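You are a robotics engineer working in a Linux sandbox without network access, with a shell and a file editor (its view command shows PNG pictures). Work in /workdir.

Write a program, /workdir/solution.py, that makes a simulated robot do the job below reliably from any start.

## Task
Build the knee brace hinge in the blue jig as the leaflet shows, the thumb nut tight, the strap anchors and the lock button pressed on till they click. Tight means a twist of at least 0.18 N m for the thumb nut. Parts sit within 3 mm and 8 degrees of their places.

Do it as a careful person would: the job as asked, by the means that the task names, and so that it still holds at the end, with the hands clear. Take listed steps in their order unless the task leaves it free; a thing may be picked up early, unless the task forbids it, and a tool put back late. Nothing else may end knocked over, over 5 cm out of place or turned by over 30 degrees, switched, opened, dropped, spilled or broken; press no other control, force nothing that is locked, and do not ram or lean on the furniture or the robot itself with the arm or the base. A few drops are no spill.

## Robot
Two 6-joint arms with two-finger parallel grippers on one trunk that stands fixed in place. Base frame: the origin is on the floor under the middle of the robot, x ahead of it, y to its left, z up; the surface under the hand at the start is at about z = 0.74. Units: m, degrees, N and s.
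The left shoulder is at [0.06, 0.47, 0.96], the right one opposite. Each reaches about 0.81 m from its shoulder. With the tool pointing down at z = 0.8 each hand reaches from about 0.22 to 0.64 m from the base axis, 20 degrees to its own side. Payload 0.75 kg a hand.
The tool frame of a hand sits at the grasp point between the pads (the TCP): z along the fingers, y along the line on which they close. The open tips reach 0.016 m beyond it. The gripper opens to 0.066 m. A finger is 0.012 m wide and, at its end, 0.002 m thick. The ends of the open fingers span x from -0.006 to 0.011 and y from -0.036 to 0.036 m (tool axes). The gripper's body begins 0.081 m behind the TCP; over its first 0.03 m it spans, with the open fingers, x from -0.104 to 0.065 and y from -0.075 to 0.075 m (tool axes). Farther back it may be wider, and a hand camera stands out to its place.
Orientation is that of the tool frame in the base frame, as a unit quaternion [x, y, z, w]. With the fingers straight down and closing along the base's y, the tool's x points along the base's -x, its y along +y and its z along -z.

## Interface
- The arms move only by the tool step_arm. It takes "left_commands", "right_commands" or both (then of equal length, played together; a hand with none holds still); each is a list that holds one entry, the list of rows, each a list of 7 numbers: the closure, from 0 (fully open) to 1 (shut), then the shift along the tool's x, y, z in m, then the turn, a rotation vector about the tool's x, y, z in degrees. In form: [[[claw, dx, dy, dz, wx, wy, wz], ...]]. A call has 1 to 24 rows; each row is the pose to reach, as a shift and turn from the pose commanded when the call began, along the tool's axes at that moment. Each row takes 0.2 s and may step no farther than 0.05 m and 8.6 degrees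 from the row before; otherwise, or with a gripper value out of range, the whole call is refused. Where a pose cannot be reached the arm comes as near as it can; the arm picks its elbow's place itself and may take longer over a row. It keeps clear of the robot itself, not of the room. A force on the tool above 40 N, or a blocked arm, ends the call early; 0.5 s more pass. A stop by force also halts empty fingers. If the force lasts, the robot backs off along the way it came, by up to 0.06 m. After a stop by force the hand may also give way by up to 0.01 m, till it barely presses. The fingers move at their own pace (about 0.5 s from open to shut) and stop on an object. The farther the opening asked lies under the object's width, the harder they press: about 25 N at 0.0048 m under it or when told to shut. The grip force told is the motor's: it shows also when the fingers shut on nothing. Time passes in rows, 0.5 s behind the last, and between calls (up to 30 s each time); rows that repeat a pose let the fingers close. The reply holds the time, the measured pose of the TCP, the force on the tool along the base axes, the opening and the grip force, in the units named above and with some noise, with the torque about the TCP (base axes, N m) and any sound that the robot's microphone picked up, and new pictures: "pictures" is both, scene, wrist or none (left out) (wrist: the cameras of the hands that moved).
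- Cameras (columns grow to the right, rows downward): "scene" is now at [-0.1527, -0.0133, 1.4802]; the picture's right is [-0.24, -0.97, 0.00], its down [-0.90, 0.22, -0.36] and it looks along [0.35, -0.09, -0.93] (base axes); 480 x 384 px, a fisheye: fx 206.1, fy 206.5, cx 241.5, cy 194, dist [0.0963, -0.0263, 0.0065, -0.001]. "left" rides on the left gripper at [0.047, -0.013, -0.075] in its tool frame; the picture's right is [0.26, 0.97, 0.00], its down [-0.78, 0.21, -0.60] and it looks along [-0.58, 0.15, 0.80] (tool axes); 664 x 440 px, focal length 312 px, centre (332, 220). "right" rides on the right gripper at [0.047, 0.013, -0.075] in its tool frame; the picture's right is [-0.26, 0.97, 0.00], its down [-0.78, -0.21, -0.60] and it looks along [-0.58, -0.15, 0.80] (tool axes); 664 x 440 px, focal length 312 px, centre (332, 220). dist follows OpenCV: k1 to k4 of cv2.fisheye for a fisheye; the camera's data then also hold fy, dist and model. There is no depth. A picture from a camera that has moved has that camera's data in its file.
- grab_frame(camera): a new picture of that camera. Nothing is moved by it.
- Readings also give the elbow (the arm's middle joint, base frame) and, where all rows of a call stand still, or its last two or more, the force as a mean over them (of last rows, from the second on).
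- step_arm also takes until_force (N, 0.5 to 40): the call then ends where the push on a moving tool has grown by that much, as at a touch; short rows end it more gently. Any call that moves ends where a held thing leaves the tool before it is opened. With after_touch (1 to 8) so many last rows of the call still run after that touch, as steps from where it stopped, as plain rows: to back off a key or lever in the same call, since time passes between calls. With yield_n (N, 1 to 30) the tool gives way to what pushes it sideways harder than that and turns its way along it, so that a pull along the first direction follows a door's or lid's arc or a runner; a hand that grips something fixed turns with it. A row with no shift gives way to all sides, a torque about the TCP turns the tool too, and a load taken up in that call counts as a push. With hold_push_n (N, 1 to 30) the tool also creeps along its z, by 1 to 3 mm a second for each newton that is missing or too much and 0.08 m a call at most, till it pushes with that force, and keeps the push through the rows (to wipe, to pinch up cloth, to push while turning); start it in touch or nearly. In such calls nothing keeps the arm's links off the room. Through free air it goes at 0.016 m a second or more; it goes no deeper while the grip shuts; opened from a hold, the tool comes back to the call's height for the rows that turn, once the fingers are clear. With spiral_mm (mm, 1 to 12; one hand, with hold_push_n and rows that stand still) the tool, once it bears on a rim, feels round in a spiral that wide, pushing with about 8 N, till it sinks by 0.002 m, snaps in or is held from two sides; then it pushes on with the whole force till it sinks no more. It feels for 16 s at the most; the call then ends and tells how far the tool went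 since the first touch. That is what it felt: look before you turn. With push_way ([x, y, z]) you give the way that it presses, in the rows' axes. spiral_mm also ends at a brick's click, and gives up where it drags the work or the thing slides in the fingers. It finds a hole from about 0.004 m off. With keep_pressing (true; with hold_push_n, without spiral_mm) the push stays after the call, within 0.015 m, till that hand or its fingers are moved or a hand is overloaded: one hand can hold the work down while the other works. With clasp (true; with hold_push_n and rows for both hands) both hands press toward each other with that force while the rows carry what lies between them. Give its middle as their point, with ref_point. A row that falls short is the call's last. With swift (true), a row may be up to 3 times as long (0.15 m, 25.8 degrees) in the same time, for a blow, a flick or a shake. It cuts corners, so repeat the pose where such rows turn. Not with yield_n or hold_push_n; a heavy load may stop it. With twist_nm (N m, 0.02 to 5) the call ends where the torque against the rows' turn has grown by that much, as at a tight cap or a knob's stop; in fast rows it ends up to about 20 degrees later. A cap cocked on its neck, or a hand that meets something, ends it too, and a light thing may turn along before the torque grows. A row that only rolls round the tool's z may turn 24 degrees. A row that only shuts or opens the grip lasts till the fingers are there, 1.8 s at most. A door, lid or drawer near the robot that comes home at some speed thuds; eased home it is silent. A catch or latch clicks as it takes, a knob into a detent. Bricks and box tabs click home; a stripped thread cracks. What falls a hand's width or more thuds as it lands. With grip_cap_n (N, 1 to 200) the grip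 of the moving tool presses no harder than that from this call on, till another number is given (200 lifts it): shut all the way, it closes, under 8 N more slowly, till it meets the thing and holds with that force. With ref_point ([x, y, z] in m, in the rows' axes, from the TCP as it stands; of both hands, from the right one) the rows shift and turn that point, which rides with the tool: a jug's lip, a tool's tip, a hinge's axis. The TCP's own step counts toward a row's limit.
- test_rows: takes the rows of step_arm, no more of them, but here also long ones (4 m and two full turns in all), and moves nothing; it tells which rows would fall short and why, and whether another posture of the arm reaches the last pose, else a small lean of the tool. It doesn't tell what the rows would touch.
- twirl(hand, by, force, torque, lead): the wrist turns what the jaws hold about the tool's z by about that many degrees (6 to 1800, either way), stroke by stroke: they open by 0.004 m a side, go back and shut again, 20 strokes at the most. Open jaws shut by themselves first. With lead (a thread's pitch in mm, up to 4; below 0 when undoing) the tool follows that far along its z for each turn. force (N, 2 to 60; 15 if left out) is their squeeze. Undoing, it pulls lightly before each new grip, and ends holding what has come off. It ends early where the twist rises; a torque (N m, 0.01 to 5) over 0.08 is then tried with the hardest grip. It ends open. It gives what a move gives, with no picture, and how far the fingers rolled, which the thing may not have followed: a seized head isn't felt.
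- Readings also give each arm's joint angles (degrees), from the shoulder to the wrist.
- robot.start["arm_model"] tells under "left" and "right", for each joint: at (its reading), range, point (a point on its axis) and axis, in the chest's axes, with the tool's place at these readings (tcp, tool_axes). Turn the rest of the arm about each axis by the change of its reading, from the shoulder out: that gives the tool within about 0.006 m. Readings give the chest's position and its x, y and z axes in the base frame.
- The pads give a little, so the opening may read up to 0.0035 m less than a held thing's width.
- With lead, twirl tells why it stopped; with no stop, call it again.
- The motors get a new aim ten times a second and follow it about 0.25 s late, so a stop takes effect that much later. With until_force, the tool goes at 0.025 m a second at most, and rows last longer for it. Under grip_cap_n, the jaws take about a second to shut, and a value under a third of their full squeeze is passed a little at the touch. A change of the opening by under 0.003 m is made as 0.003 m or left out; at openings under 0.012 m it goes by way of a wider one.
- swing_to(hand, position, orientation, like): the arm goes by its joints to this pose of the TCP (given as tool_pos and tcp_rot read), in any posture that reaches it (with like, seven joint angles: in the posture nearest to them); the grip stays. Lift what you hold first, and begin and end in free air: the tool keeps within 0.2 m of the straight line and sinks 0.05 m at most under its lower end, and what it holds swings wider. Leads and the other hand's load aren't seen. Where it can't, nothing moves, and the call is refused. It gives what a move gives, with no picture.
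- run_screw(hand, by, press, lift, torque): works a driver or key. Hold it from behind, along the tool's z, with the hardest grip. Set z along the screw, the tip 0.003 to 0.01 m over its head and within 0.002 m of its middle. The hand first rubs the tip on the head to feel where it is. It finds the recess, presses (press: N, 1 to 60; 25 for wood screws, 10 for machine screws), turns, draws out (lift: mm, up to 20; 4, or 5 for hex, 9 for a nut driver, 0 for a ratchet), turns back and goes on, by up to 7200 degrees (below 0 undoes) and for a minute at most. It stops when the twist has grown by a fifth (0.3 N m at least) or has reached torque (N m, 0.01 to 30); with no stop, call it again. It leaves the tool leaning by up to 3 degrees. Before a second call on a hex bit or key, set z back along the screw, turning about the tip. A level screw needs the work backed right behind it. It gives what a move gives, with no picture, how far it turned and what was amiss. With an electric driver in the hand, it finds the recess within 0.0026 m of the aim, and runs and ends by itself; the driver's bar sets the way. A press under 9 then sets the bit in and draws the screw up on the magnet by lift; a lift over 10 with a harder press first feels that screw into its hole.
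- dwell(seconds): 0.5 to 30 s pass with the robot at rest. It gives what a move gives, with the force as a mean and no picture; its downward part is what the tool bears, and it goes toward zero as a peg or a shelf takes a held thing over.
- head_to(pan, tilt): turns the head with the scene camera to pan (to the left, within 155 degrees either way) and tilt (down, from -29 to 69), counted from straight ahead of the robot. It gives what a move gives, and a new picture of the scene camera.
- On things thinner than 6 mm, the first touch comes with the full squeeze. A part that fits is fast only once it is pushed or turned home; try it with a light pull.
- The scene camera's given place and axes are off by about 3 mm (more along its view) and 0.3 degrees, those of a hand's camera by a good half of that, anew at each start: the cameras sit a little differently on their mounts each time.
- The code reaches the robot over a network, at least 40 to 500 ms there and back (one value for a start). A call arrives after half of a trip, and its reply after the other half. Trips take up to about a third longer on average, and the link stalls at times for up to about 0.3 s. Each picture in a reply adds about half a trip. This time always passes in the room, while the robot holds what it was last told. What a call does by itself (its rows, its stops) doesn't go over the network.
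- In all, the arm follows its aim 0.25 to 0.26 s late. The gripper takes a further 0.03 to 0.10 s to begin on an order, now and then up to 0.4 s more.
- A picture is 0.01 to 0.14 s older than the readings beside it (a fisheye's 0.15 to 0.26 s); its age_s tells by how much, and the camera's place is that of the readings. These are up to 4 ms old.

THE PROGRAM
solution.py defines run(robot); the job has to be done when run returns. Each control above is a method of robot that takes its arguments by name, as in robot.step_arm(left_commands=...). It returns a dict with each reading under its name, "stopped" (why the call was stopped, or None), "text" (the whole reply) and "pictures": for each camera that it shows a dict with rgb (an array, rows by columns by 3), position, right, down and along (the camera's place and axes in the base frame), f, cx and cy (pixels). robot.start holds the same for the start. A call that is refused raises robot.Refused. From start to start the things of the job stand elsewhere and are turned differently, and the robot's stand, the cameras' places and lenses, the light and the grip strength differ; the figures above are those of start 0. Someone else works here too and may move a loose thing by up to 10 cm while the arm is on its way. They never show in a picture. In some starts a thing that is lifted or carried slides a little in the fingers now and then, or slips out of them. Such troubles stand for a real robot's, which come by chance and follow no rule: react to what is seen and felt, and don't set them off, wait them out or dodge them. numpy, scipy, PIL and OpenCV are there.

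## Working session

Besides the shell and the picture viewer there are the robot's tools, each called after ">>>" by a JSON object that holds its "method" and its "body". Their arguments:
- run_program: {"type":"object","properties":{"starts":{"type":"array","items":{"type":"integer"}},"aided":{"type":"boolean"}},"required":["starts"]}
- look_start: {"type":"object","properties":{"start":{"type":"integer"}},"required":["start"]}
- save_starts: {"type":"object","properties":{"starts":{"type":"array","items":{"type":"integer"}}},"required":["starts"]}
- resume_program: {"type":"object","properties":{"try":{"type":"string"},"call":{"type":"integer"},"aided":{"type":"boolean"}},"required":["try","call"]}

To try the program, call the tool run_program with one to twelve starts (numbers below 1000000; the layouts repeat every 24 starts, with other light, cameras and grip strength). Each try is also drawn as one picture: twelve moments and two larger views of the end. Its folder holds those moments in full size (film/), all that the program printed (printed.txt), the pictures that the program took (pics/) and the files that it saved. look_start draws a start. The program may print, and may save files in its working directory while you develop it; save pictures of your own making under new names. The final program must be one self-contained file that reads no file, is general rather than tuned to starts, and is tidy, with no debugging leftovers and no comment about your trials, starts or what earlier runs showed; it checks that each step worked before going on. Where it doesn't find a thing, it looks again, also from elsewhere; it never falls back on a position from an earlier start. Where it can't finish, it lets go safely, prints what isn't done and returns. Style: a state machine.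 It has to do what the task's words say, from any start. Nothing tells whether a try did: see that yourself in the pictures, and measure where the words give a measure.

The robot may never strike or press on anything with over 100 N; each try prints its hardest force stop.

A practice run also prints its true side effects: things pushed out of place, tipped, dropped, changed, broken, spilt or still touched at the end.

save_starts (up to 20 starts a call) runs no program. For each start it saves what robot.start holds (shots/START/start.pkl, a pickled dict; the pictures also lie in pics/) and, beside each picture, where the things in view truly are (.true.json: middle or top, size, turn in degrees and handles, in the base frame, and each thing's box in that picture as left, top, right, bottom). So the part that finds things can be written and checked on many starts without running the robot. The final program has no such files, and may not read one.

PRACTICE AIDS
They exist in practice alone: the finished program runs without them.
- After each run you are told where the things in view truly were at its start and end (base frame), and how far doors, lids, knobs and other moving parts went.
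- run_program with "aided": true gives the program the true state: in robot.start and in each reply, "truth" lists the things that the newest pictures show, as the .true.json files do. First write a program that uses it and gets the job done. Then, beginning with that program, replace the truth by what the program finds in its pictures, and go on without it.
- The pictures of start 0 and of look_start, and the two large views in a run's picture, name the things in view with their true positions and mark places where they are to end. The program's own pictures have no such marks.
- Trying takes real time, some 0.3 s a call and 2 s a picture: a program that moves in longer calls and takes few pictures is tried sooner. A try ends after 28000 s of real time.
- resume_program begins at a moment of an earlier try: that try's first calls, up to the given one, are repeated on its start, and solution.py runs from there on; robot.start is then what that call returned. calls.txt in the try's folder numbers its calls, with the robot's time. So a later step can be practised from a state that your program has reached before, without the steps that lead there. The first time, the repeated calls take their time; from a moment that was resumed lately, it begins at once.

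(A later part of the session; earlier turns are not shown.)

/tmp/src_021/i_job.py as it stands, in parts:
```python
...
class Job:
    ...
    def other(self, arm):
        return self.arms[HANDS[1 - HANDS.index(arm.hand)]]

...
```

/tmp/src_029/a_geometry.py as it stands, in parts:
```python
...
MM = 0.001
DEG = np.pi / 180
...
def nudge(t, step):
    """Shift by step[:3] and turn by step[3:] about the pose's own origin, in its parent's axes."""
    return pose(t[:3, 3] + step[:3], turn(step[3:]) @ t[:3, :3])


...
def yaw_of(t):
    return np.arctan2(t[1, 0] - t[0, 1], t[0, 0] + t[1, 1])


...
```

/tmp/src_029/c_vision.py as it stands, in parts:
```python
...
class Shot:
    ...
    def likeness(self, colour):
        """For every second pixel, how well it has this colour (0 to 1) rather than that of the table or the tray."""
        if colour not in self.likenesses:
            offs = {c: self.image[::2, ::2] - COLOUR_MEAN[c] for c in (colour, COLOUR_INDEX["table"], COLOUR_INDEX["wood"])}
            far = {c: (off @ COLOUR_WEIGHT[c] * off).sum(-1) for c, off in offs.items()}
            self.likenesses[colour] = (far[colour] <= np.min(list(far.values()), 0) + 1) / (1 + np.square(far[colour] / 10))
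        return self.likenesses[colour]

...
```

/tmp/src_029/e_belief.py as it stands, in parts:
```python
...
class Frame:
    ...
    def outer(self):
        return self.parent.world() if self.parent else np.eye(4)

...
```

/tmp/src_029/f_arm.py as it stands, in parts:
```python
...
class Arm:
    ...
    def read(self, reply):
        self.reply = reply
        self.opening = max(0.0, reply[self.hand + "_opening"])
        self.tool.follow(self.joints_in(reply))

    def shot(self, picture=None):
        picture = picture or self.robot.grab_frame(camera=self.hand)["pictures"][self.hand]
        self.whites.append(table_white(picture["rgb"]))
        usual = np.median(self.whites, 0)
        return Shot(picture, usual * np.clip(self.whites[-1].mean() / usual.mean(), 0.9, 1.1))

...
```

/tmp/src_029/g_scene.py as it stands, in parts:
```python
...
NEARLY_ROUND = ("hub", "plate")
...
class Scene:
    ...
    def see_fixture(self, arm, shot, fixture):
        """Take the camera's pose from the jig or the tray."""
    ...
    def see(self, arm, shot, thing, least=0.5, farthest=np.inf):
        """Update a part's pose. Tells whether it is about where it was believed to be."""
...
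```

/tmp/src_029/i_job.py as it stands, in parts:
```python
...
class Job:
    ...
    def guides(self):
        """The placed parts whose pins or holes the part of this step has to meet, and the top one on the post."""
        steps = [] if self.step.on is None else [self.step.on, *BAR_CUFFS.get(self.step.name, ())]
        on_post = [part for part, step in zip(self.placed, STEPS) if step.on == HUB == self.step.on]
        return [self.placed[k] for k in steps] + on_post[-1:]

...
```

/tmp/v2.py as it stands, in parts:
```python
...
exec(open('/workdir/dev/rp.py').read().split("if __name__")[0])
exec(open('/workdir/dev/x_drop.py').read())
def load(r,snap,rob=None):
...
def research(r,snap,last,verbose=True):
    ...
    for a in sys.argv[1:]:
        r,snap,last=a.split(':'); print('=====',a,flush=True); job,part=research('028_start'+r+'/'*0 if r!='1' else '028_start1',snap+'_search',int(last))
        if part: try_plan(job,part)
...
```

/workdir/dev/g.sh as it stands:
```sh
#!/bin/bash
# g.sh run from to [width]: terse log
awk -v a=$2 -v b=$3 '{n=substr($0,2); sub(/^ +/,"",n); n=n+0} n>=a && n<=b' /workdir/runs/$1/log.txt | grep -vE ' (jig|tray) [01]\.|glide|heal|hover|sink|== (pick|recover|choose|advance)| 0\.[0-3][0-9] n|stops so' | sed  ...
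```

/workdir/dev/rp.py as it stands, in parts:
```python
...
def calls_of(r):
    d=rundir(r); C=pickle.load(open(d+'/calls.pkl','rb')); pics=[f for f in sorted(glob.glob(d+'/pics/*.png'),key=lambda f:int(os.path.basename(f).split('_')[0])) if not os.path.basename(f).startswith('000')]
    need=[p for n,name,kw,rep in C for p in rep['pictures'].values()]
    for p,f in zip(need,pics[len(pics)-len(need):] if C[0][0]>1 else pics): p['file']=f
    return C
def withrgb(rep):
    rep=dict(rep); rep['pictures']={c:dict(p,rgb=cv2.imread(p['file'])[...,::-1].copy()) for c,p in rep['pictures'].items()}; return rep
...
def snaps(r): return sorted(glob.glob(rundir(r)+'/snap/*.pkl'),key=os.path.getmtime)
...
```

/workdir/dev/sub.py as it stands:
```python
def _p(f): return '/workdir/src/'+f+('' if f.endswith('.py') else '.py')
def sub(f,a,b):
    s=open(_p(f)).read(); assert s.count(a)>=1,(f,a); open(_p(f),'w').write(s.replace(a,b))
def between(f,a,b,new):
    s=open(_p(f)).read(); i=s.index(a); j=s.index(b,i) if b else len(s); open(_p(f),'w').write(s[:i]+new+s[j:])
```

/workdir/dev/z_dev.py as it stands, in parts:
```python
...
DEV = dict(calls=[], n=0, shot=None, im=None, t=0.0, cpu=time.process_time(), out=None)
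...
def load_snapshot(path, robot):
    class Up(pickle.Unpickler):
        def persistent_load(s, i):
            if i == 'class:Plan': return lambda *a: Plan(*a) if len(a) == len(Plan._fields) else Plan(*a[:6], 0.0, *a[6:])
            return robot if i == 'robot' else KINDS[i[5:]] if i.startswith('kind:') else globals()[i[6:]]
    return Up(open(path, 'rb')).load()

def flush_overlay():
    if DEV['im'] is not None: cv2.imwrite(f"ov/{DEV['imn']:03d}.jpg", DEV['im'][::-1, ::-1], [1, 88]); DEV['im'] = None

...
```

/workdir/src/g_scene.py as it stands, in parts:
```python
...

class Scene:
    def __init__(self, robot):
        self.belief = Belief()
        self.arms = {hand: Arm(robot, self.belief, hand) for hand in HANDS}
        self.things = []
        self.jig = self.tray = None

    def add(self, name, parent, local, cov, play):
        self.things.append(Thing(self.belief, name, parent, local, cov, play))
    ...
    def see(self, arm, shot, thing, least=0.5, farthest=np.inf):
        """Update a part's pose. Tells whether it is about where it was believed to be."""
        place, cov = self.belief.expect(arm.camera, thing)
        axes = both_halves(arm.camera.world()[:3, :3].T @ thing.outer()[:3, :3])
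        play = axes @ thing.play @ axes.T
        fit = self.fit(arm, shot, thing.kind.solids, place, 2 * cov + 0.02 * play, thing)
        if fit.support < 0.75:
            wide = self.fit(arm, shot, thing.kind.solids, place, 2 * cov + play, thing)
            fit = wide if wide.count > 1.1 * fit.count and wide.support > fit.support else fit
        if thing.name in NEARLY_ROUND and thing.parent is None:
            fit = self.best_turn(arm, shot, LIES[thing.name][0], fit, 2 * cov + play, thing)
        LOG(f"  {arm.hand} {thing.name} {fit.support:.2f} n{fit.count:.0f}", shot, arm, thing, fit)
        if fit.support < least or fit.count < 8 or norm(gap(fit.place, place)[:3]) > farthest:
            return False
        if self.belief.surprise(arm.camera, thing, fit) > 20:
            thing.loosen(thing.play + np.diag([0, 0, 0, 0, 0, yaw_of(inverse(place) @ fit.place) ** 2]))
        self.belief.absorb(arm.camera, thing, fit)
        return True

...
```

```bash
cd /workdir; echo S2; dev/g.sh 029_start2 70 104 190 | head -30; echo S4; dev/g.sh 029_start4 322 680 150 | grep -v "TRUE\|score" | head -90
```

```text
S2
71 left cuff 0.95 n176 | seen [590.4 207.6 759.5] true [0.591, 0.205] foot 0.759 yaw -90.0 tilt 1
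71 entered 0 at 0.5 tilt 0.3: miss [-0.1 0.2 0.5] [ 0.3 -0.1 -0.1] F [0. 0. 2.] open 49.2
71 == release step 1
73 == check step 1
75 left cuff 0.99 n196 | seen [591.3 207.9 758.2] true [0.591, 0.205] foot 0.759 yaw -90.0 tilt 0
75 sits cuff [ 0.3 0.5 -0.4] tilt 0.3 turned 0.0
75 == next_step step 1
75 plan cuff right cost 6.7 tilt 31 drop 0.0 relay False width 50 skew 0
78 right cuff 0.98 n187 | seen [ 457.7 -310.8 738.6] true [0.459, -0.313] foot 0.74 yaw -93.0 tilt 0
80 right cuff 0.94 n195 | seen [ 457.6 -311.4 739.1] true [0.459, -0.313] foot 0.74 yaw -93.0 tilt 0
84 grasp: miss [-0.1 0.5 0. ] [-0.1 0.2 -0. ] F [5. 1. 0.] open 62.0
85 opening 49.1 of 50
86 == place step 2
88 ! step_arm stopped in row 24 (right hand): the held thing left the tool; the commanded pose is now the measured one ['stopped in row 24 (right hand): the held thing left the tool; the com
90 == search step 2
92 TRUE padded cuff [0.591, 0.205, 0.772] yaw -90.0 tilt 0; padded cuff [0.591, 0.115, 0.772] yaw 90.0 tilt 0; padded cuff [0.487, -0.287, 0.752] yaw -11.0 tilt 148; padded cuff [0.429, -0.4
94 ? cuff 0 [ 0.437 -0.425 0.74 ] yaw 24 leans False support 0.66 n82 room False
94 ? cuff 0 [ 0.423 -0.411 0.756] yaw 27 leans True support 0.72 n33 room True
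S4
323 grasp: miss [-0.1 0.2 -0.3] [ 0. -0. -0.1] F [-3. 2. 2.] open 34.0
324 opening 21.1 of 22
325 == place step 9
326 DROP calf bar row 5 at [0.504 0.052 0.805]
328 == search step 9
331 ? calf bar 0 [0.424 0.218 0.758] yaw 0 leans False support 0.88 n106 room True
331 ? calf bar 0 [0.425 0.218 0.753] yaw -0 leans True support 0.92 n110 room True
334 right calf bar 0.73 n68 | seen [421.9 219.4 757.1] true [0.423, 0.123] foot 0.758 yaw -90.0 tilt 0
334 ? calf bar 0 [0.423 0.226 0.759] yaw 1 leans True support 0.97 n74 room True
334 + calf bar [0.423 0.226 0.759] 2 leans True 5 | seen [423.3 225.6 759. ] true [0.423, 0.123] foot 0.758 yaw -90.0 tilt 0
337 left calf bar 0.81 n131 | seen [425.7 218.7 755.4] true [0.423, 0.123] foot 0.758 yaw -90.0 tilt 0
341 right calf bar 0.72 n145 | seen [424.8 218.4 757.5] true [0.423, 0.123] foot 0.758 yaw -90.0 tilt 0
341 plan calf bar right cost 9.5 tilt 39 drop 5.4 relay False width 22 skew 0
343 right calf bar 0.85 n141 | seen [423.3 219.2 757.5] true [0.423, 0.123] foot 0.758 yaw -90.0 tilt 0
345 right calf bar 0.80 n152 | seen [423.5 223.2 756.4] true [0.423, 0.123] foot 0.758 yaw -90.0 tilt 0
350 grasp: miss [-0.3 0.3 0. ] [ 1.3 -0.2 0. ] F [-3. 3. 1.] open 34.0
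351 opening 21.1 of 22
352 == place step 9
354 right cuff 0.96 n54 | seen [593.5 -81.7 766.3] true [0.591, -0.086] foot 0.766 yaw -90.0 tilt 0
354 right cuff 0.89 n123 | seen [ 594. -161.1 765.7] true [0.591, -0.165] foot 0.766 yaw -90.0 tilt 0
354 right calf bar 0.52 n57 | seen [592.4 -16.5 832.4] true [0.591, -0.118] foot 0.834 yaw -89.0 tilt 3
356 right cuff 0.92 n67 | seen [593.5 -81.7 766.1] true [0.591, -0.086] foot 0.766 yaw -90.0 tilt 0
356 right cuff 0.84 n96 | seen [ 594.2 -161.5 765.8] true [0.591, -0.165] foot 0.766 yaw -90.0 tilt 0
356 right calf bar 0.53 n63 | seen [593.2 14.9 818.4] true [0.592, -0.087] foot 0.82 yaw -90.0 tilt 2
360 right calf bar 0.55 n74 | seen [594.3 13.5 806.4] true [0.592, -0.089] foot 0.805 yaw -90.0 tilt 2
360 entered 24 at 28.3 tilt 0.9: miss [ 0.4 -1.3 4.3] [-0.3 -0.8 -0.2] F [ 0. -0. 2.] open 21.1
363 right cuff 0.91 n43 | seen [593.5 -81.6 766.2] true [0.591, -0.086] foot 0.766 yaw -90.0 tilt 0
363 right cuff 0.92 n140 | seen [ 594. -160.9 765.8] true [0.591, -0.165] foot 0.766 yaw -90.0 tilt 0
363 right calf bar 0.46 n55 | seen [592.8 -19.8 831.7] true [0.59, -0.123] foot 0.833 yaw -90.0 tilt 1
365 right cuff 0.90 n69 | seen [593.5 -81.6 766.2] true [0.591, -0.086] foot 0.766 yaw -90.0 tilt 0
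365 right cuff 0.88 n98 | seen [ 594. -161.5 766. ] true [0.591, -0.165] foot 0.766 yaw -90.0 tilt 0
365 right calf bar 0.61 n79 | seen [592. 14.1 818.8] true [0.59, -0.088] foot 0.82 yaw -90.0 tilt 2
370 right cuff 0.92 n60 | seen [593.4 -81.5 766.1] true [0.591, -0.086] foot 0.766 yaw -90.0 tilt 0
370 right cuff 0.87 n101 | seen [ 593.9 -161.5 766. ] true [0.591, -0.165] foot 0.766 yaw -90.0 tilt 0
370 right calf bar 0.59 n78 | seen [592.3 12.9 816. ] true [0.59, -0.089] foot 0.818 yaw -90.0 tilt 1
374 right calf bar 0.56 n74 | seen [593.2 13.1 806.4] true [0.591, -0.09] foot 0.807 yaw -90.0 tilt 1
374 entered 24 at 28.3 tilt 0.5: miss [ 0.5 -0.2 4.3] [ 0.4 -0.4 0.2] F [0. 1. 2.] open 21.1
377 right cuff 0.91 n43 | seen [593.5 -81.4 766. ] true [0.591, -0.086] foot 0.766 yaw -90.0 tilt 0
377 right cuff 0.92 n137 | seen [ 594. -160.9 765.9] true [0.591, -0.165] foot 0.766 yaw -90.0 tilt 0
377 right calf bar 0.47 n55 | seen [592.7 -21. 832. ] true [0.59, -0.124] foot 0.833 yaw -90.0 tilt 2
379 right cuff 0.95 n62 | seen [593.4 -81.5 766.1] true [0.591, -0.086] foot 0.766 yaw -90.0 tilt 0
379 right cuff 0.88 n100 | seen [ 594. -161.5 766. ] true [0.591, -0.165] foot 0.766 yaw -90.0 tilt 0
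379 right calf bar 0.55 n75 | seen [593.5 11.6 817.9] true [0.592, -0.091] foot 0.819 yaw -90.0 tilt 1
383 right calf bar 0.56 n77 | seen [593.6 14.5 806.8] true [0.592, -0.088] foot 0.805 yaw -90.0 tilt 2
383 entered 24 at 28.7 tilt 0.9: miss [ 0.6 -0.5 4.7] [-0.2 -0.9 0.2] F [-1. 0. 2.] open 21.1
386 right cuff 0.94 n46 | seen [593.5 -81.4 765.9] true [0.591, -0.086] foot 0.766 yaw -90.0 tilt 0
386 right cuff 0.93 n141 | seen [ 594. -161.1 765.9] true [0.591, -0.165] foot 0.766 yaw -90.0 tilt 0
386 right calf bar 0.49 n60 | seen [593.1 -17.8 832.5] true [0.591, -0.12] foot 0.833 yaw -90.0 tilt 1
388 right cuff 0.93 n57 | seen [593.5 -81.5 766.1] true [0.591, -0.086] foot 0.766 yaw -90.0 tilt 0
388 right cuff 0.90 n102 | seen [ 594. -161.5 766. ] true [0.591, -0.165] foot 0.766 yaw -90.0 tilt 0
388 right calf bar 0.56 n75 | seen [595.8 10.7 817.1] true [0.593, -0.092] foot 0.819 yaw -90.0 tilt 1
395 right cuff 0.96 n54 | seen [593.4 -81.4 766.1] true [0.591, -0.086] foot 0.766 yaw -90.0 tilt 0
395 right cuff 0.91 n101 | seen [ 594. -161.5 766.1] true [0.591, -0.165] foot 0.766 yaw -90.0 tilt 0
395 right calf bar 0.57 n75 | seen [595.1 9.4 817. ] true [0.593, -0.093] foot 0.818 yaw -90.0 tilt 2
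400 right calf bar 0.57 n78 | seen [593.1 13.4 806.3] true [0.591, -0.089] foot 0.806 yaw -90.0 tilt 2
400 entered 24 at 28.3 tilt 0.6: miss [1.7 0. 4.3] [-0.3 -0.6 0.3] F [-1. -0. 2.] open 21.1
403 right cuff 0.91 n43 | seen [593.6 -81.3 765.9] true [0.591, -0.086] foot 0.766 yaw -90.0 tilt 0
403 right cuff 0.92 n152 | seen [ 594.1 -160.9 765.8] true [0.591, -0.165] foot 0.766 yaw -90.0 tilt 0
403 right calf bar 0.49 n64 | seen [592.7 -20.3 831.9] true [0.59, -0.123] foot 0.833 yaw -90.0 tilt 1
405 right cuff 0.92 n71 | seen [593.5 -81.5 766. ] true [0.591, -0.086] foot 0.766 yaw -90.0 tilt 0
405 right cuff 0.86 n93 | seen [ 594.1 -161.4 765.9] true [0.591, -0.165] foot 0.766 yaw -90.0 tilt 0
405 right calf bar 0.55 n72 | seen [592.7 16.7 821.5] true [0.59, -0.086] foot 0.822 yaw -90.0 tilt 1
414 right cuff 0.95 n62 | seen [593.5 -81.4 765.9] true [0.591, -0.086] foot 0.766 yaw -90.0 tilt 0
414 right cuff 0.89 n101 | seen [ 594. -161.5 766.1] true [0.591, -0.165] foot 0.766 yaw -90.0 tilt 0
414 right calf bar 0.59 n82 | seen [592. 11.5 814.7] true [0.59, -0.09] foot 0.817 yaw -90.0 tilt 1
418 right calf bar 0.58 n79 | seen [592.3 14. 806.3] true [0.59, -0.088] foot 0.806 yaw -90.0 tilt 1
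418 entered 24 at 28.2 tilt 0.6: miss [ 0.8 -0.4 4.2] [ 0.2 -0.6 0.2] F [ 0. -0. 2.] open 21.1
421 right cuff 0.95 n41 | seen [593.5 -81.3 765.9] true [0.591, -0.086] foot 0.766 yaw -90.0 tilt 0
421 right cuff 0.92 n154 | seen [ 594.1 -160.9 765.8] true [0.591, -0.165] foot 0.766 yaw -90.0 tilt 0
421 right calf bar 0.53 n71 | seen [591.9 -19. 831.9] true [0.59, -0.121] foot 0.833 yaw -90.0 tilt 1
423 right cuff 0.93 n64 | seen [593.5 -81.4 765.9] true [0.591, -0.086] foot 0.766 yaw -90.0 tilt 0
423 right cuff 0.91 n104 | seen [ 594. -161.4 765.9] true [0.591, -0.165] foot 0.766 yaw -90.0 tilt 0
423 right calf bar 0.58 n81 | seen [595. 12.6 816.5] true [0.593, -0.09] foot 0.818 yaw -90.0 tilt 2
430 right calf bar 0.60 n86 | seen [595.4 14.3 806.8] true [0.593, -0.088] foot 0.806 yaw -90.0 tilt 2
430 entered 24 at 28.7 tilt 0.9: miss [ 1.1 -1. 4.7] [-0.4 -0.8 0.1] F [-0. -0. 2.] open 21.1
433 right cuff 0.89 n42 | seen [593.6 -81.3 765.9] true [0.591, -0.086] foot 0.766 yaw -90.0 tilt 0
433 right cuff 0.94 n149 | seen [ 594.1 -160.9 765.7] true [0.591, -0.165] foot 0.766 yaw -90.0 tilt 0
433 right calf bar 0.57 n78 | seen [594.4 -18. 830. ] true [0.592, -0.12] foot 0.831 yaw -90.0 tilt 1
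435 right cuff 0.92 n72 | seen [593.6 -81.5 766.1] true [0.591, -0.086] foot 0.766 yaw -90.0 tilt 0
435 right cuff 0.90 n95 | seen [ 594.1 -161.3 765.9] true [0.591, -0.165] foot 0.766 yaw -90.0 tilt 0
435 right calf bar 0.52 n73 | seen [594.4 17.6 819.4] true [0.592, -0.085] foot 0.821 yaw -90.0 tilt 1
442 right cuff 0.96 n70 | seen [593.5 -81.5 766. ] true [0.591, -0.086] foot 0.766 yaw -90.0 tilt 0
442 right cuff 0.91 n105 | seen [ 594. -161.3 765.9] true [0.591, -0.165] foot 0.766 yaw -90.0 tilt 0
442 right calf bar 0.60 n84 | seen [593.4 16. 814.9] true [0.592, -0.086] foot 0.816 yaw -90.0 tilt 1
452 right calf bar 0.61 n85 | seen [593.4 15.6 806.6] true [0.591, -0.086] foot 0.806 yaw -90.0 tilt 1
452 entered 24 at 28.5 tilt 0.9: miss [ 0.7 -0.2 4.5] [-0. -0.9 0.1] F [-0. -0. 2.] open 21.1
455 right cuff 0.95 n38 | seen [593.6 -81.4 765.9] true [0.591, -0.086] foot 0.766 yaw -90.0 tilt 0
455 right cuff 0.95 n157 | seen [ 594.1 -160.9 765.8] true [0.591, -0.165] foot 0.766 yaw -90.0 tilt 0
455 right calf bar 0.61 n88 | seen [592.6 -16.8 830.9] true [0.59, -0.119] foot 0.832 yaw -90.0 tilt 1
457 right cuff 0.95 n59 | seen [595.1 -81.3 766.1] true [0.591, -0.086] foot 0.766 yaw -90.0 tilt 0
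```

```bash
cd /workdir; ls runs/029_start4/ov | tr '\n' ' ' | grep -o "3[3-5][0-9].jpg" | tr '\n' ' '; python3 - <<'E'
import cv2,numpy as np
ims=[cv2.imread(f'/workdir/runs/029_start4/ov/{n}.jpg') for n in (337,345,354,360)]
cv2.imwrite('/tmp/a.png',np.vstack([np.hstack(ims[:2]),np.hstack(ims[2:])]))
E
```

```text
331.jpg 334.jpg 337.jpg 341.jpg 343.jpg 345.jpg 354.jpg 356.jpg 
```

View /tmp/a.png

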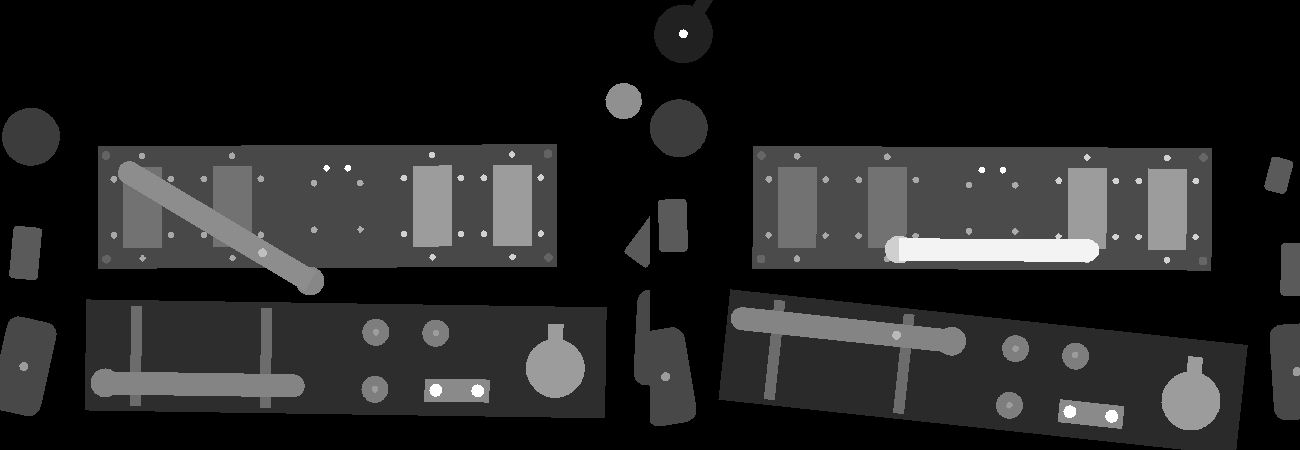

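```bash
cd /workdir; cat dev/rp.py; echo S6; dev/g.sh 029_start6 498 620 130 | grep -v "score\|cuff\|hub\|washer" | head -48
```

```text
"""offline replay helpers"""
exec(open('/workdir/dev/lib.py').read())
exec(open('/workdir/dev/z_dev.py').read().replace("def run(robot)","def dev_run(robot)"))
def rundir(r): return sorted(glob.glob(f'/workdir/runs/{r}*'),key=len)[0]
def calls_of(r):
    d=rundir(r); C=pickle.load(open(d+'/calls.pkl','rb')); pics=[f for f in sorted(glob.glob(d+'/pics/*.png'),key=lambda f:int(os.path.basename(f).split('_')[0])) if not os.path.basename(f).startswith('000')]
    need=[p for n,name,kw,rep in C for p in rep['pictures'].values()]
    for p,f in zip(need,pics[len(pics)-len(need):] if C[0][0]>1 else pics): p['file']=f
    return C
def withrgb(rep):
    rep=dict(rep); rep['pictures']={c:dict(p,rgb=cv2.imread(p['file'])[...,::-1].copy()) for c,p in rep['pictures'].items()}; return rep
class Replay:
    class Refused(Exception): pass
    def __init__(s,r,after=0):
        s.C=[c for c in calls_of(r) if c[0]>after]; s.start=None
    def __getattr__(s,name):
        def call(**kw):
            while s.C:
                n,nm,k,rep=s.C.pop(0)
                if nm==name and k.keys()==kw.keys() and k.get('camera')==kw.get('camera'): DEV['n']=n-1; return withrgb(rep)
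            raise StopIteration
        return call
def snaps(r): return sorted(glob.glob(rundir(r)+'/snap/*.pkl'),key=os.path.getmtime)
def replay(r,snap,stop=99,out='/tmp/rp'):
    """snap: file name prefix such as 003_survey"""
    os.makedirs(out,exist_ok=True); f=[f for f in snaps(r) if os.path.basename(f).startswith(snap)][0]; os.chdir(out)
    rob=Recorder(Replay(r,int(os.path.basename(f).split('_')[0]))); job,state,DEV['n']=load_snapshot(f,rob); DEV.update(stop=stop,out=None,calls=[])
    try: job.run(getattr(job,state))
    except StopIteration: pass
    flush_overlay(); return job
if __name__=='__main__':
    os.system('rm -rf /tmp/rp'); replay(sys.argv[1],sys.argv[2],int(sys.argv[3]) if len(sys.argv)>3 else 99); print(open('/tmp/rp/log.txt').read())
S6
498 == place step 11
499 DROP plate row 5 at [ 0.456 -0.142 0.804]
501 == search step 11
504 right plate 0.44 n42 | seen [ 426.9 -162.3 757.6] true [0.43, -0.162] foot 0.743 yaw -86.0 tilt 17
504 TRUE angle plate [0.43, -0.162, 0.759] yaw -86.0 tilt 17
513 ? plate 0 [ 0.426 -0.163 0.756] yaw 2 leans True support 0.90 n81 room True
513 + plate [ 0.426 -0.163 0.757] 2 leans True 17 | seen [ 426. -163.1 756.5] true [0.43, -0.162] foot 0.743 yaw -86.0 tilt 17
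516 right plate 0.99 n135 | seen [ 425.8 -163.7 756.1] true [0.43, -0.162] foot 0.743 yaw -86.0 tilt 17
520 left plate 0.91 n105 | seen [ 425.8 -163.7 755.9] true [0.43, -0.162] foot 0.743 yaw -86.0 tilt 17
520 plan plate right cost 7.7 tilt 51 drop 0.1 relay False width 58 skew 0
524 right plate 0.99 n149 | seen [ 426.1 -163.7 755.8] true [0.43, -0.162] foot 0.743 yaw -86.0 tilt 17
526 right plate 0.99 n197 | seen [ 426.5 -162.9 758.5] true [0.431, -0.162] foot 0.746 yaw -88.0 tilt 15
529 grasp: miss [-0. 0.5 0.8] [-8.2 4.5 2.4] F [-2. 1. 2.] open 63.8
530 opening 56.6 of 58
531 == place step 11
546 entered 17 at 16.5 tilt 0.1: miss [ 0.3 0.5 -0.5] [-0.1 0. 0.1] F [-0. -0. 1.] open 56.6
549 entered 0 at 15.2 tilt 0.2: miss [ 0.9 0.4 15.1] [-0.2 -0.1 -0.1] F [-2. 1. 3.] open 56.6
552 right plate 0.40 n64 | seen [586.9 -23.3 835.3] true [0.592, -0.021] foot 0.824 yaw -90.0 tilt 12
563 entered 17 at 16.5 tilt 0.2: miss [ 0.2 0.1 -0.5] [-0.1 0.1 0.1] F [ 1. -1. 1.] open 56.6
566 entered 0 at 12.7 tilt 0.4: miss [ 1.1 -0.2 12.6] [-0.3 -0.4 -0.1] F [-1. 1. 3.] open 56.6
579 entered 17 at 15.5 tilt 0.2: miss [-0.5 1.3 -1.5] [0.2 0.2 0.1] F [-0. 1. 1.] open 56.6
583 entered 0 at 8.1 tilt 0.2: miss [-0. 0.6 8. ] [ 0.1 -0.1 -0. ] F [-5. 3. 4.] open 56.6
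612 entered 17 at 17.2 tilt 0.1: miss [1.1 1.2 0.2] [ 0.1 -0.1 -0.2] F [0. 0. 2.] open 56.6
616 entered 0 at 3.4 tilt 0.3: miss [1.4 0.9 3.4] [-0. -0.3 -0.4] F [-1. 0. 4.] open 56.6
616 == release step 11
```

```bash
cd /workdir; echo S10; dev/g.sh 029_start10 446 560 130 | grep -v "score\|cuff\|hub\|washer" | head -44;  echo S4; dev/g.sh 029_start4 470 680 130 | grep "==\|plan\|drag\|+\|open.*of" | head -20
```

```text
S10
446 == place step 11
447 DROP plate row 6 at [ 0.468 -0.148 0.804]
449 == search step 11
452 TRUE angle plate [0.435, -0.17, 0.756] yaw -98.0 tilt 11
473 ? plate 0 [ 0.569 -0.155 0.783] yaw -56 leans True support 0.63 n15 room True
484 right plate 0.46 n39 | seen [ 426. -171.1 757.7] true [0.435, -0.17] foot 0.744 yaw -98.0 tilt 11
484 ? plate 0 [ 0.635 -0.161 0.768] yaw 85 leans True support 0.52 n11 room False
487 ? plate 0 [ 0.6 -0.166 0.788] yaw 107 leans True support 0.80 n13 room True
508 right plate 0.42 n8 | seen [ 395. -191.8 757.9] true [0.435, -0.17] foot 0.744 yaw -98.0 tilt 11
515 right plate 0.56 n33 | seen [ 426.3 -172.9 758.7] true [0.435, -0.17] foot 0.744 yaw -98.0 tilt 11
523 right plate 0.83 n10 | seen [ 425.6 -172.2 758.4] true [0.435, -0.17] foot 0.744 yaw -98.0 tilt 11
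552 == give_up step 11
S4
474 plan calf bar right cost 9.7 tilt 39 drop 5.9 relay False width 22 skew 0
484 opening 21.1 of 22
485 == place step 9
592 == set_down step 9
601 plan calf bar right cost 9.7 tilt 39 drop 5.9 relay False width 22 skew 0
609 opening 21.1 of 22
610 == place step 9
613 == search step 9
616 + calf bar [0.471 0.165 0.751] 1 leans True 6 | seen [469.8 165.1 752.4] true [0.466, 0.071] foot 0.749 yaw -87.0 tilt 5
621 plan calf bar right cost 6.5 tilt 43 drop 0.0 relay False width 22 skew 0
628 opening 21.1 of 22
629 == place step 9
632 == search step 9
634 + calf bar [0.554 0.069 0.756] -1 leans True 12 | seen [554. 68.7 755.7] true [0.547, -0.028] foot 0.751 yaw -93.0 tilt 13
639 plan calf bar right cost 8.2 tilt 39 drop 3.4 relay False width 22 skew 0
648 opening 21.1 of 22
651 == search step 9
653 + calf bar [0.503 0.068 0.741] 2 leans True 12 | seen [503.2 67.5 741.5] true [0.505, -0.029] foot 0.739 yaw -88.0 tilt 12
658 == drag step 9
658 drag left [-2. 48. 0.] cost -2.2 tilt 25
```

```bash
cd /workdir; dev/g.sh 029_start4 474 500 130 | grep -v "score\|cuff\|hub\|washer" | head -14;  dev/g.sh 029_start4 601 652 170 | grep -v "score\|cuff\|hub\|washer\|?" | head -30; python3 - <<'E'
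import cv2,numpy as np,os
f=lambda r,n:cv2.imread(f'/workdir/runs/029_start{r}/ov/{n}.jpg')
print(sorted(os.listdir('/workdir/runs/029_start6/ov'))[-24:], sorted(os.listdir('/workdir/runs/029_start10/ov'))[-32:-20])
E
```

```text
474 plan calf bar right cost 9.7 tilt 39 drop 5.9 relay False width 22 skew 0
476 right calf bar 0.95 n159 | seen [422.4 219.3 756.7] true [0.422, 0.121] foot 0.758 yaw -90.0 tilt 0
478 right calf bar 0.78 n145 | seen [422.6 222.9 756.3] true [0.422, 0.121] foot 0.758 yaw -90.0 tilt 0
483 grasp: miss [-0.2 -0.5 -1.1] [-0.2 -0.2 -0.2] F [-1. 2. 1.] open 34.0
484 opening 21.1 of 22
485 == place step 9
487 right calf bar 0.49 n51 | seen [592.2 -14.6 830.9] true [0.591, -0.118] foot 0.833 yaw -90.0 tilt 2
489 right calf bar 0.48 n51 | seen [592.1 17.7 820.8] true [0.591, -0.086] foot 0.822 yaw -90.0 tilt 3
494 right calf bar 0.51 n68 | seen [593.7 14.4 806.7] true [0.592, -0.089] foot 0.804 yaw -90.0 tilt 3
494 entered 24 at 28.5 tilt 1.4: miss [ 0.6 -0.3 4.5] [-1. -1. 0.5] F [-0. -0. 1.] open 21.1
497 right calf bar 0.52 n55 | seen [594.6 -17.7 830.9] true [0.592, -0.121] foot 0.832 yaw -90.0 tilt 2
499 right calf bar 0.50 n59 | seen [592.8 15.4 817.9] true [0.591, -0.088] foot 0.819 yaw -90.0 tilt 1
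601 plan calf bar right cost 9.7 tilt 39 drop 5.9 relay False width 22 skew 0
603 right calf bar 0.92 n155 | seen [422.6 219.4 756.3] true [0.422, 0.12] foot 0.758 yaw -90.0 tilt 0
605 right calf bar 0.78 n145 | seen [422.6 221.8 756.3] true [0.422, 0.12] foot 0.758 yaw -90.0 tilt 0
608 grasp: miss [0.3 0.7 0.2] [ 0.1 -0.1 0.1] F [-2. 2. 1.] open 34.0
609 opening 21.1 of 22
610 == place step 9
611 ! step_arm stopped in row 9 (right hand): the held thing left the tool; the commanded pose is now the measured one ['stopped in row 9 (right hand): the held thing lef
613 == search step 9
616 + calf bar [0.471 0.165 0.751] 1 leans True 6 | seen [469.8 165.1 752.4] true [0.466, 0.071] foot 0.749 yaw -87.0 tilt 5
616 TRUE short calf bar [0.466, 0.071, 0.76] yaw -87.0 tilt 5
618 left calf bar 0.60 n76 | seen [466.4 167.1 762.3] true [0.466, 0.071] foot 0.749 yaw -87.0 tilt 5
621 right calf bar 0.64 n88 | seen [466.1 167.4 763.6] true [0.466, 0.071] foot 0.749 yaw -87.0 tilt 5
621 plan calf bar right cost 6.5 tilt 43 drop 0.0 relay False width 22 skew 0
623 right calf bar 0.98 n110 | seen [462.2 167.3 765.1] true [0.466, 0.071] foot 0.749 yaw -87.0 tilt 5
625 right calf bar 0.95 n124 | seen [461.9 166.8 765.5] true [0.466, 0.071] foot 0.749 yaw -87.0 tilt 5
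627 grasp: miss [-0. 0.2 -0. ] [ 0.5 0.2 -0. ] F [-3. 2. 2.] open 34.0
628 opening 21.1 of 22
629 == place step 9
630 ! step_arm stopped in row 10 (right hand): the held thing left the tool; the commanded pose is now the measured one ['stopped in row 10 (right hand): the held thing l
632 == search step 9
634 + calf bar [0.554 0.069 0.756] -1 leans True 12 | seen [554. 68.7 755.7] true [0.547, -0.028] foot 0.751 yaw -93.0 tilt 13
634 TRUE short calf bar [0.547, -0.028, 0.774] yaw -93.0 tilt 13
636 right calf bar 0.97 n155 | seen [554.6 66.6 754.9] true [0.547, -0.028] foot 0.751 yaw -93.0 tilt 13
639 left calf bar 0.91 n155 | seen [554.7 66.6 754.8] true [0.547, -0.028] foot 0.751 yaw -93.0 tilt 13
639 plan calf bar right cost 8.2 tilt 39 drop 3.4 relay False width 22 skew 0
642 right calf bar 0.98 n157 | seen [554.5 66.5 754.9] true [0.547, -0.028] foot 0.751 yaw -93.0 tilt 13
644 right calf bar 0.94 n186 | seen [554.4 67. 755. ] true [0.547, -0.028] foot 0.751 yaw -93.0 tilt 13
647 grasp: miss [-0.3 0.2 0.5] [-0.2 0.1 -0. ] F [ 0. -1. 1.] open 33.7
648 opening 21.1 of 22
649 ! step_arm stopped in row 5 (right hand): the held thing left the tool; the commanded pose is now the measured one ['stopped in row 5 (right hand): the held thing lef
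['510.jpg', '513.jpg', '516.jpg', '520.jpg', '524.jpg', '526.jpg', '533.jpg', '535.jpg', '541.jpg', '546.jpg', '549.jpg', '552.jpg', '554.jpg', '563.jpg', '566.jpg', '569.jpg', '571.jpg', '579.jpg', '583.jpg', '586.jpg', '588.jpg', '598.jpg', '612.jpg', '616.jpg'] ['476.jpg', '480.jpg', '484.jpg', '487.jpg', '490.jpg', '493.jpg', '496.jpg', '499.jpg', '502.jpg', '505.jpg', '508.jpg', '511.jpg']
```

```bash
cd /workdir; python3 - <<'E'
exec(open('dev/sub.py').read())
sub('g_scene','''            fit = wide if wide.count > 1.1 * fit.count and wide.support > fit.support else fit
''','''            fit = wide if wide.count > 1.1 * fit.count and wide.support > fit.support else fit
        if fit.support < 0.7 and fit.count > 15:
            best = max((self.fit(arm, shot, thing.kind.solids, start, 2 * cov + play, thing) for start in astray(place, 2 * cov + play)),
                       key=lambda other: other.count * other.support)
            fit = best if best.count > 1.2 * fit.count and best.support > max(0.7, fit.support + 0.15) else fit
''')
sub('g_scene','''class Scene:''','''def astray(place, cov):
    """Poses that lie well off a place, both ways along each of the main directions of its doubt."""
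    units = np.array([MM] * 3 + [2 * DEG] * 3)
    sizes, ways = np.linalg.eigh(cov / np.outer(units, units))
    return [nudge(place, sign * 1.7 * np.sqrt(size) * way * units) for size, way in zip(sizes[1:], ways.T[1:]) for sign in (1, -1)]


class Scene:''')
E
cat > /tmp/w1.py <<'E'
"""w1.py run snapprefix lastcall name: replay readings + looks through the job's own code"""
exec(open('/workdir/dev/rp.py').read().split("if __name__")[0])
exec(open('/workdir/dev/x_drop2.py').read())
r,snap,last,name=sys.argv[1:5]; out='/tmp/rp%d'%os.getpid(); os.makedirs(out); f=[f for f in snaps(r) if os.path.basename(f).startswith(snap)][0]; os.chdir(out)
job,state,n0=load_snapshot(f,None); DEV.update(out=None,calls=[]); sc=job.scene; part=job.part
for n,nm,kw,rep in calls_of(r):
    if not n0<n<=int(last): continue
    DEV['n']=n
    if nm=='step_arm': job.arms['left' if 'left_commands' in kw else 'right'].read(rep)
    if nm=='grab_frame':
        arm=job.arms[kw['camera']]; shot=arm.shot(withrgb(rep)['pictures'][arm.hand]); DEV['truth']=rep.get('truth')
        [sc.see_fixture(arm,shot,f) for f in (sc.jig,sc.tray)]
        [sc.see(arm,shot,t) for t in job.guides()*(state=='place')+[part]]
flush_overlay(); os.system(f"grep '{name}' log.txt | sed 's/  */ /g' | cut -c1-170; rm -rf /tmp/rpl; cp -r {out} /tmp/rpl")
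E
python3 /tmp/w1.py 029_start4 352_place 374 'calf bar'; python3 /tmp/w1.py 029_start6 531_place 554 plate; grep "calf bar [01]" runs/029_start0/log.txt | sed 's/  */ /g' | cut -c1-170 | tail -9
```

```text
[354 0.0] right calf bar 0.87 n103 d [-0.1 -5.2 1.8 -0. -2.7 0.2] s 50 | seen [592.4 -22. 834.7] true [0.591, -0.118] foot 0.834 yaw -89.0 tilt 3
[356 0.0] right calf bar 0.87 n119 d [-0.4 -0.1 -0.2 -0.1 0.2 0.1] s 1 | seen [592.4 9.3 820.5] true [0.592, -0.087] foot 0.82 yaw -90.0 tilt 2
[360 0.0] right calf bar 0.93 n136 d [-0.2 0.2 1.8 0.7 0.3 0.1] s 11 | seen [593.3 7.6 808.2] true [0.592, -0.089] foot 0.805 yaw -90.0 tilt 2
[363 0.0] right calf bar 0.88 n110 d [ 0. -0.1 1.2 0.4 -0.2 0. ] s 4 | seen [592. -26.6 833.5] true [0.59, -0.123] foot 0.833 yaw -90.0 tilt 1
[365 0.0] right calf bar 0.90 n124 d [-0.2 -0.1 0.8 0.3 0.1 0.1] s 2 | seen [590.8 8.2 820.7] true [0.59, -0.088] foot 0.82 yaw -90.0 tilt 2
[370 0.0] right calf bar 0.91 n134 d [-0.1 -0. 0.6 0.2 0.2 0. ] s 1 | seen [591.2 7.2 818. ] true [0.59, -0.089] foot 0.818 yaw -90.0 tilt 1
[374 0.0] right calf bar 0.93 n138 d [ 0.1 0.1 1.2 0.5 0.3 -0. ] s 3 | seen [592.3 7. 808.3] true [0.591, -0.09] foot 0.807 yaw -90.0 tilt 1
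[533 0.0] right plate 0.30 n50 d [-0.7 -1.1 -1.1 -1.6 -0.6 0.6] s 13 | seen [584.8 -22.4 832. ] true [0.589, -0.02] foot 0.823 yaw -90.0 tilt 13
[535 0.0] right plate 0.32 n52 d [-0.6 -1.3 -1.2 -2.5 -0.6 0.5] s 19 | seen [596.9 4.5 817.1] true [0.601, 0.007] foot 0.808 yaw -90.0 tilt 12
[541 0.0] right plate 0.32 n53 d [-0.9 -1.5 -1.1 -1.9 -0. 0.8] s 16 | seen [596.3 6.4 818.3] true [0.601, 0.01] foot 0.809 yaw -90.0 tilt 13
[546 0.0] right plate 0.36 n56 d [-0.3 -0.8 3.3 -1.2 -2.1 -7.7] s 47 | seen [595.2 7.1 804.9] true [0.599, 0.01] foot 0.792 yaw -90.0 tilt 12
[549 0.0] right plate 0.87 n120 d [ 0.8 -0.5 -2.2 -11.2 -3.5 0.5] s 244 | seen [596.6 8. 798.2] true [0.599, 0.01] foot 0.791 yaw -90.0 tilt 12
[552 0.0] right plate 0.92 n137 d [ 0.1 0.2 -0.1 0.2 -0.1 -0.3] s 1 | seen [589.2 -22.8 830.8] true [0.592, -0.021] foot 0.824 yaw -90.0 tilt 12
[554 0.0] right plate 0.92 n134 d [ 0. -0.2 0.1 0. -0.2 -0.2] s 1 | seen [599.5 5.4 817.5] true [0.602, 0.008] foot 0.81 yaw -90.0 tilt 12
[321 488.3] right calf bar 0.99 n156 d [-0.1 -0.3 0.2 0.1 0. 0. ] s 1 | seen [406.9 249.1 758. ] true [0.401, 0.157] foot 0.758 yaw -93.0 tilt 0
[327 497.5] right calf bar 0.78 n92 d [-0.7 0.6 0.4 -0.1 -1.1 0.3] s 3 | seen [592.2 -20.5 831.1] true [0.592, -0.112] foot 0.831 yaw -89.0 tilt 1
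[329 500.2] right calf bar 0.74 n93 d [-0.1 0.3 -0.2 -0.1 -0.2 0.1] s 1 | seen [594. 7.8 819. ] true [0.593, -0.084] foot 0.819 yaw -90.0 tilt 0
[334 504.7] right calf bar 0.83 n121 d [-0.1 0.3 0.4 0.2 -0.1 0. ] s 0 | seen [591.2 8.2 801.4] true [0.591, -0.083] foot 0.801 yaw -90.0 tilt 0
[338 508.8] right calf bar 0.86 n99 d [ 0.1 0.3 -0.2 -0.1 0.3 -0.1] s 0 | seen [592.1 9.4 779.7] true [0.591, -0.083] foot 0.778 yaw -90.0 tilt 0
[342 513.6] right calf bar 0.95 n127 d [ 0.1 2. 0.2 0.4 -0. -0.3] s 4 | seen [592.2 11.6 778.3] true [0.591, -0.083] foot 0.778 yaw -90.0 tilt 0
[356 539.4] left calf bar 0.73 n107 d [ 0. -0.5 0.1 -0.2 0.3 -0. ] s 4 | seen [592.2 9.5 778.5] true [0.591, -0.083] foot 0.778 yaw -90.0 tilt 0
[358 542.1] left calf bar 0.77 n123 d [ 0.1 -0. -0.1 -0.2 0.2 -0.2] s 2 | seen [592.3 9.3 778.3] true [0.591, -0.083] foot 0.778 yaw -90.0 tilt 0
[374 560.1] left calf bar 0.76 n42 d [-0.4 -0.4 -0.1 -0.1 -0. 0.3] s 2 | seen [591.6 8.7 778.4] true [0.591, -0.084] foot 0.778 yaw -90.0 tilt 0
```

```bash
cd /workdir; python3 - <<'E'
exec(open('dev/sub.py').read())
between('g_scene','''        if fit.support < 0.7 and fit.count > 15:''','''        if thing.name in NEARLY_ROUND and thing.parent is None''','''        for far in (1.7, 3.2):
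            if fit.support < 0.7 and fit.count > 15:
                fits = [self.fit(arm, shot, thing.kind.solids, start, 2 * cov + play, thing) for start in astray(place, 2 * cov + play, far)]
                best = max(fits, key=lambda other: other.count * other.support)
                fit = best if best.count > 1.2 * fit.count and best.support > max(0.7, fit.support + 0.15) else fit
''')
sub('g_scene','def astray(place, cov):\n    """Poses that lie well off a place,','def astray(place, cov, far):\n    """Poses that lie so many standard deviations off a place,')
sub('g_scene','sign * 1.7 * np.sqrt','sign * far * np.sqrt')
import cv2,numpy as np
ims=[cv2.imread(f'/workdir/runs/029_start10/ov/{n}.jpg') for n in (452,484)]
cv2.imwrite('/tmp/a.png',np.hstack(ims))
E
python3 /tmp/w1.py 029_start6 531_place 541 plate; grep "plate" runs/029_start10/log.txt | sed -n '/^\[45[0-9]\|^\[46/p' | sed 's/  */ /g' | cut -c1-150 | head -12
```

```text
[533 0.0] right plate 0.90 n129 d [ 1. -0.3 -2.4 -11.9 -3.5 -0.1] s 279 | seen [586.5 -21.7 830.6] true [0.589, -0.02] foot 0.823 yaw -90.0 tilt 13
[535 0.0] right plate 0.92 n127 d [-0. -0.3 0.2 -0.1 -0.2 -0.1] s 1 | seen [598.5 5.1 816.1] true [0.601, 0.007] foot 0.808 yaw -90.0 tilt 12
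[541 0.0] right plate 0.94 n132 d [-0. -0.1 0.1 -0.1 -0.1 -0. ] s 0 | seen [598.2 7.1 817.2] true [0.601, 0.01] foot 0.809 yaw -90.0 tilt 13
[452 793.3] right plate 0.24 n21 d [ -12.9 15. -0.1 0.1 -0. -179.3] s 2572 | seen [ 385.8 -177.1 757.8] true [0.435, -0.17] foot 0.744 yaw -98.0 tilt 
[452 793.3] TRUE angle plate [0.435, -0.17, 0.756] yaw -98.0 tilt 11
[455 804.4] left plate 0.21 n18 d [ 7. 17.4 -0.1 0. -0. -118.6] s 1126 | seen [ 405.7 -174.8 757.9] true [0.435, -0.17] foot 0.744 yaw -98.0 tilt 11
[455 804.4] TRUE angle plate [0.435, -0.17, 0.756] yaw -98.0 tilt 11
[458 815.2] right plate 0.27 n28 d [ 24.4 20.8 -0.2 0. -0. -163.7] s 1876 | seen [ 423.1 -171.4 757.8] true [0.435, -0.17] foot 0.744 yaw -98.0 tilt 1
[458 815.2] TRUE angle plate [0.435, -0.17, 0.756] yaw -98.0 tilt 11
[461 826.3] left plate 0.28 n19 d [ 9. 18.9 -0.2 0.1 -0. -120.7] s 1305 | seen [ 407.7 -173.3 757.7] true [0.435, -0.17] foot 0.744 yaw -98.0 tilt 11
[461 826.3] TRUE angle plate [0.435, -0.17, 0.756] yaw -98.0 tilt 11
[464 837.3] right plate 0.16 n15 d [ -13.2 15. -0.1 0.1 -0. -177.7] s 1682 | seen [ 385.5 -177.1 757.9] true [0.435, -0.17] foot 0.744 yaw -98.0 tilt 
[464 837.3] TRUE angle plate [0.435, -0.17, 0.756] yaw -98.0 tilt 11
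[467 848.2] left plate 0.24 n15 d [ 4.6 0.7 -0.1 -0. 0. 76.6] s 491 | seen [ 403.3 -191.5 757.9] true [0.435, -0.17] foot 0.744 yaw -98.0 tilt 11
[467 848.2] TRUE angle plate [0.435, -0.17, 0.756] yaw -98.0 tilt 11
```

View /tmp/a.png

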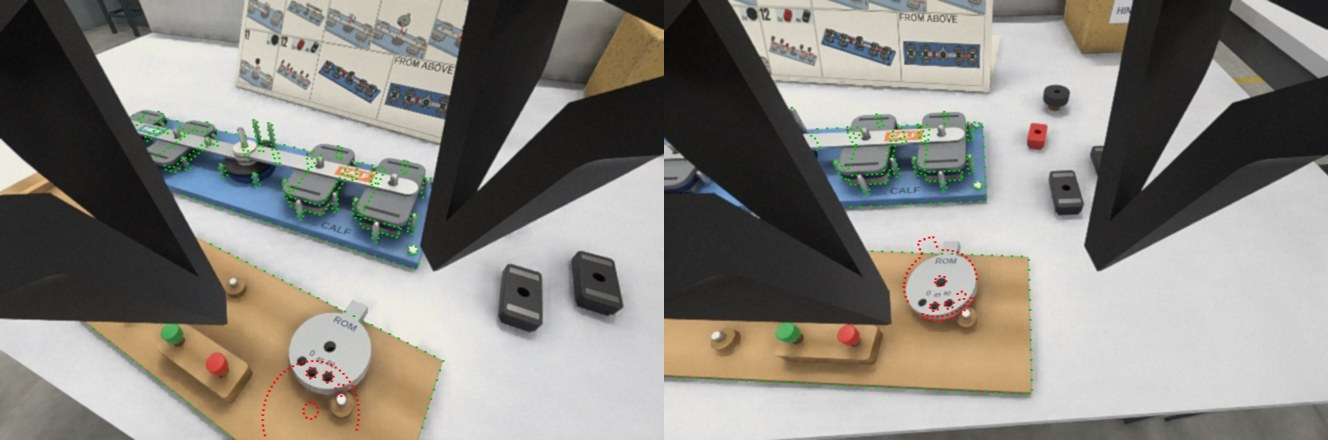

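```bash
cd /workdir; sed -i "s#dev/x_drop.py#dev/x_drop2.py#; s#'028_start'+r+'/'\*0 if r!='1' else '028_start1'#'029_start'+r#" /tmp/v2.py; cat > /tmp/v4.py <<'E'
src=open('/tmp/v2.py').read(); exec(src[:src.rindex("if __name__")])
_spot=spot
def spot(shot,camera,hidden,pattern,places,yaws):
    f=_spot(shot,camera,hidden,pattern,places,yaws); print(DEV['n'],len(yaws),[(round(s,2),T[:3,3].round(3).tolist(),round(yaw_of(T)/DEG)) for s,T in f]); 
    if DEV['n']==452: print(shot.image[440-345:440-335,664-320:664-310].mean((0,1)), shot.likeness(pattern.main)[47:53,172:177].mean())
    return f
job,part=research('029_start10','449_search',461)
E
python3 /tmp/v4.py 2>&1 | cut -c1-250; grep -h "" /dev/null; python3 - <<'E'
import cv2
print()
E
```

```text
452 30 [(np.float64(0.74), [0.664, -0.068, 0.74], 72), (np.float64(0.7), [0.644, -0.076, 0.752], -48), (np.float64(0.68), [0.552, -0.092, 0.778], 96), (np.float64(0.68), [0.66, -0.16, 0.74], 84), (np.float64(0.61), [0.612, 0.1, 0.772], -168)]
[0.9129 0.9226 0.9117] 0.0
455 30 [(np.float64(0.74), [0.6, -0.196, 0.752], -24), (np.float64(0.72), [0.556, -0.164, 0.778], -24), (np.float64(0.69), [0.624, -0.216, 0.74], 132), (np.float64(0.69), [0.684, -0.208, 0.74], -48), (np.float64(0.64), [0.648, -0.2, 0.752], -24)]
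458 30 [(np.float64(0.73), [0.664, -0.076, 0.74], 120), (np.float64(0.7), [0.672, -0.168, 0.74], 120), (np.float64(0.69), [0.648, -0.168, 0.752], 108), (np.float64(0.69), [0.556, -0.168, 0.778], -96), (np.float64(0.69), [0.644, -0.08, 0.752], -48)]
461 30 [(np.float64(0.69), [0.668, -0.112, 0.74], 180), (np.float64(0.62), [0.64, -0.096, 0.752], -48), (np.float64(0.57), [0.6, -0.228, 0.74], -36), (np.float64(0.56), [0.584, -0.208, 0.752], -36), (np.float64(0.55), [0.3, -0.124, 0.74], -48)]
```

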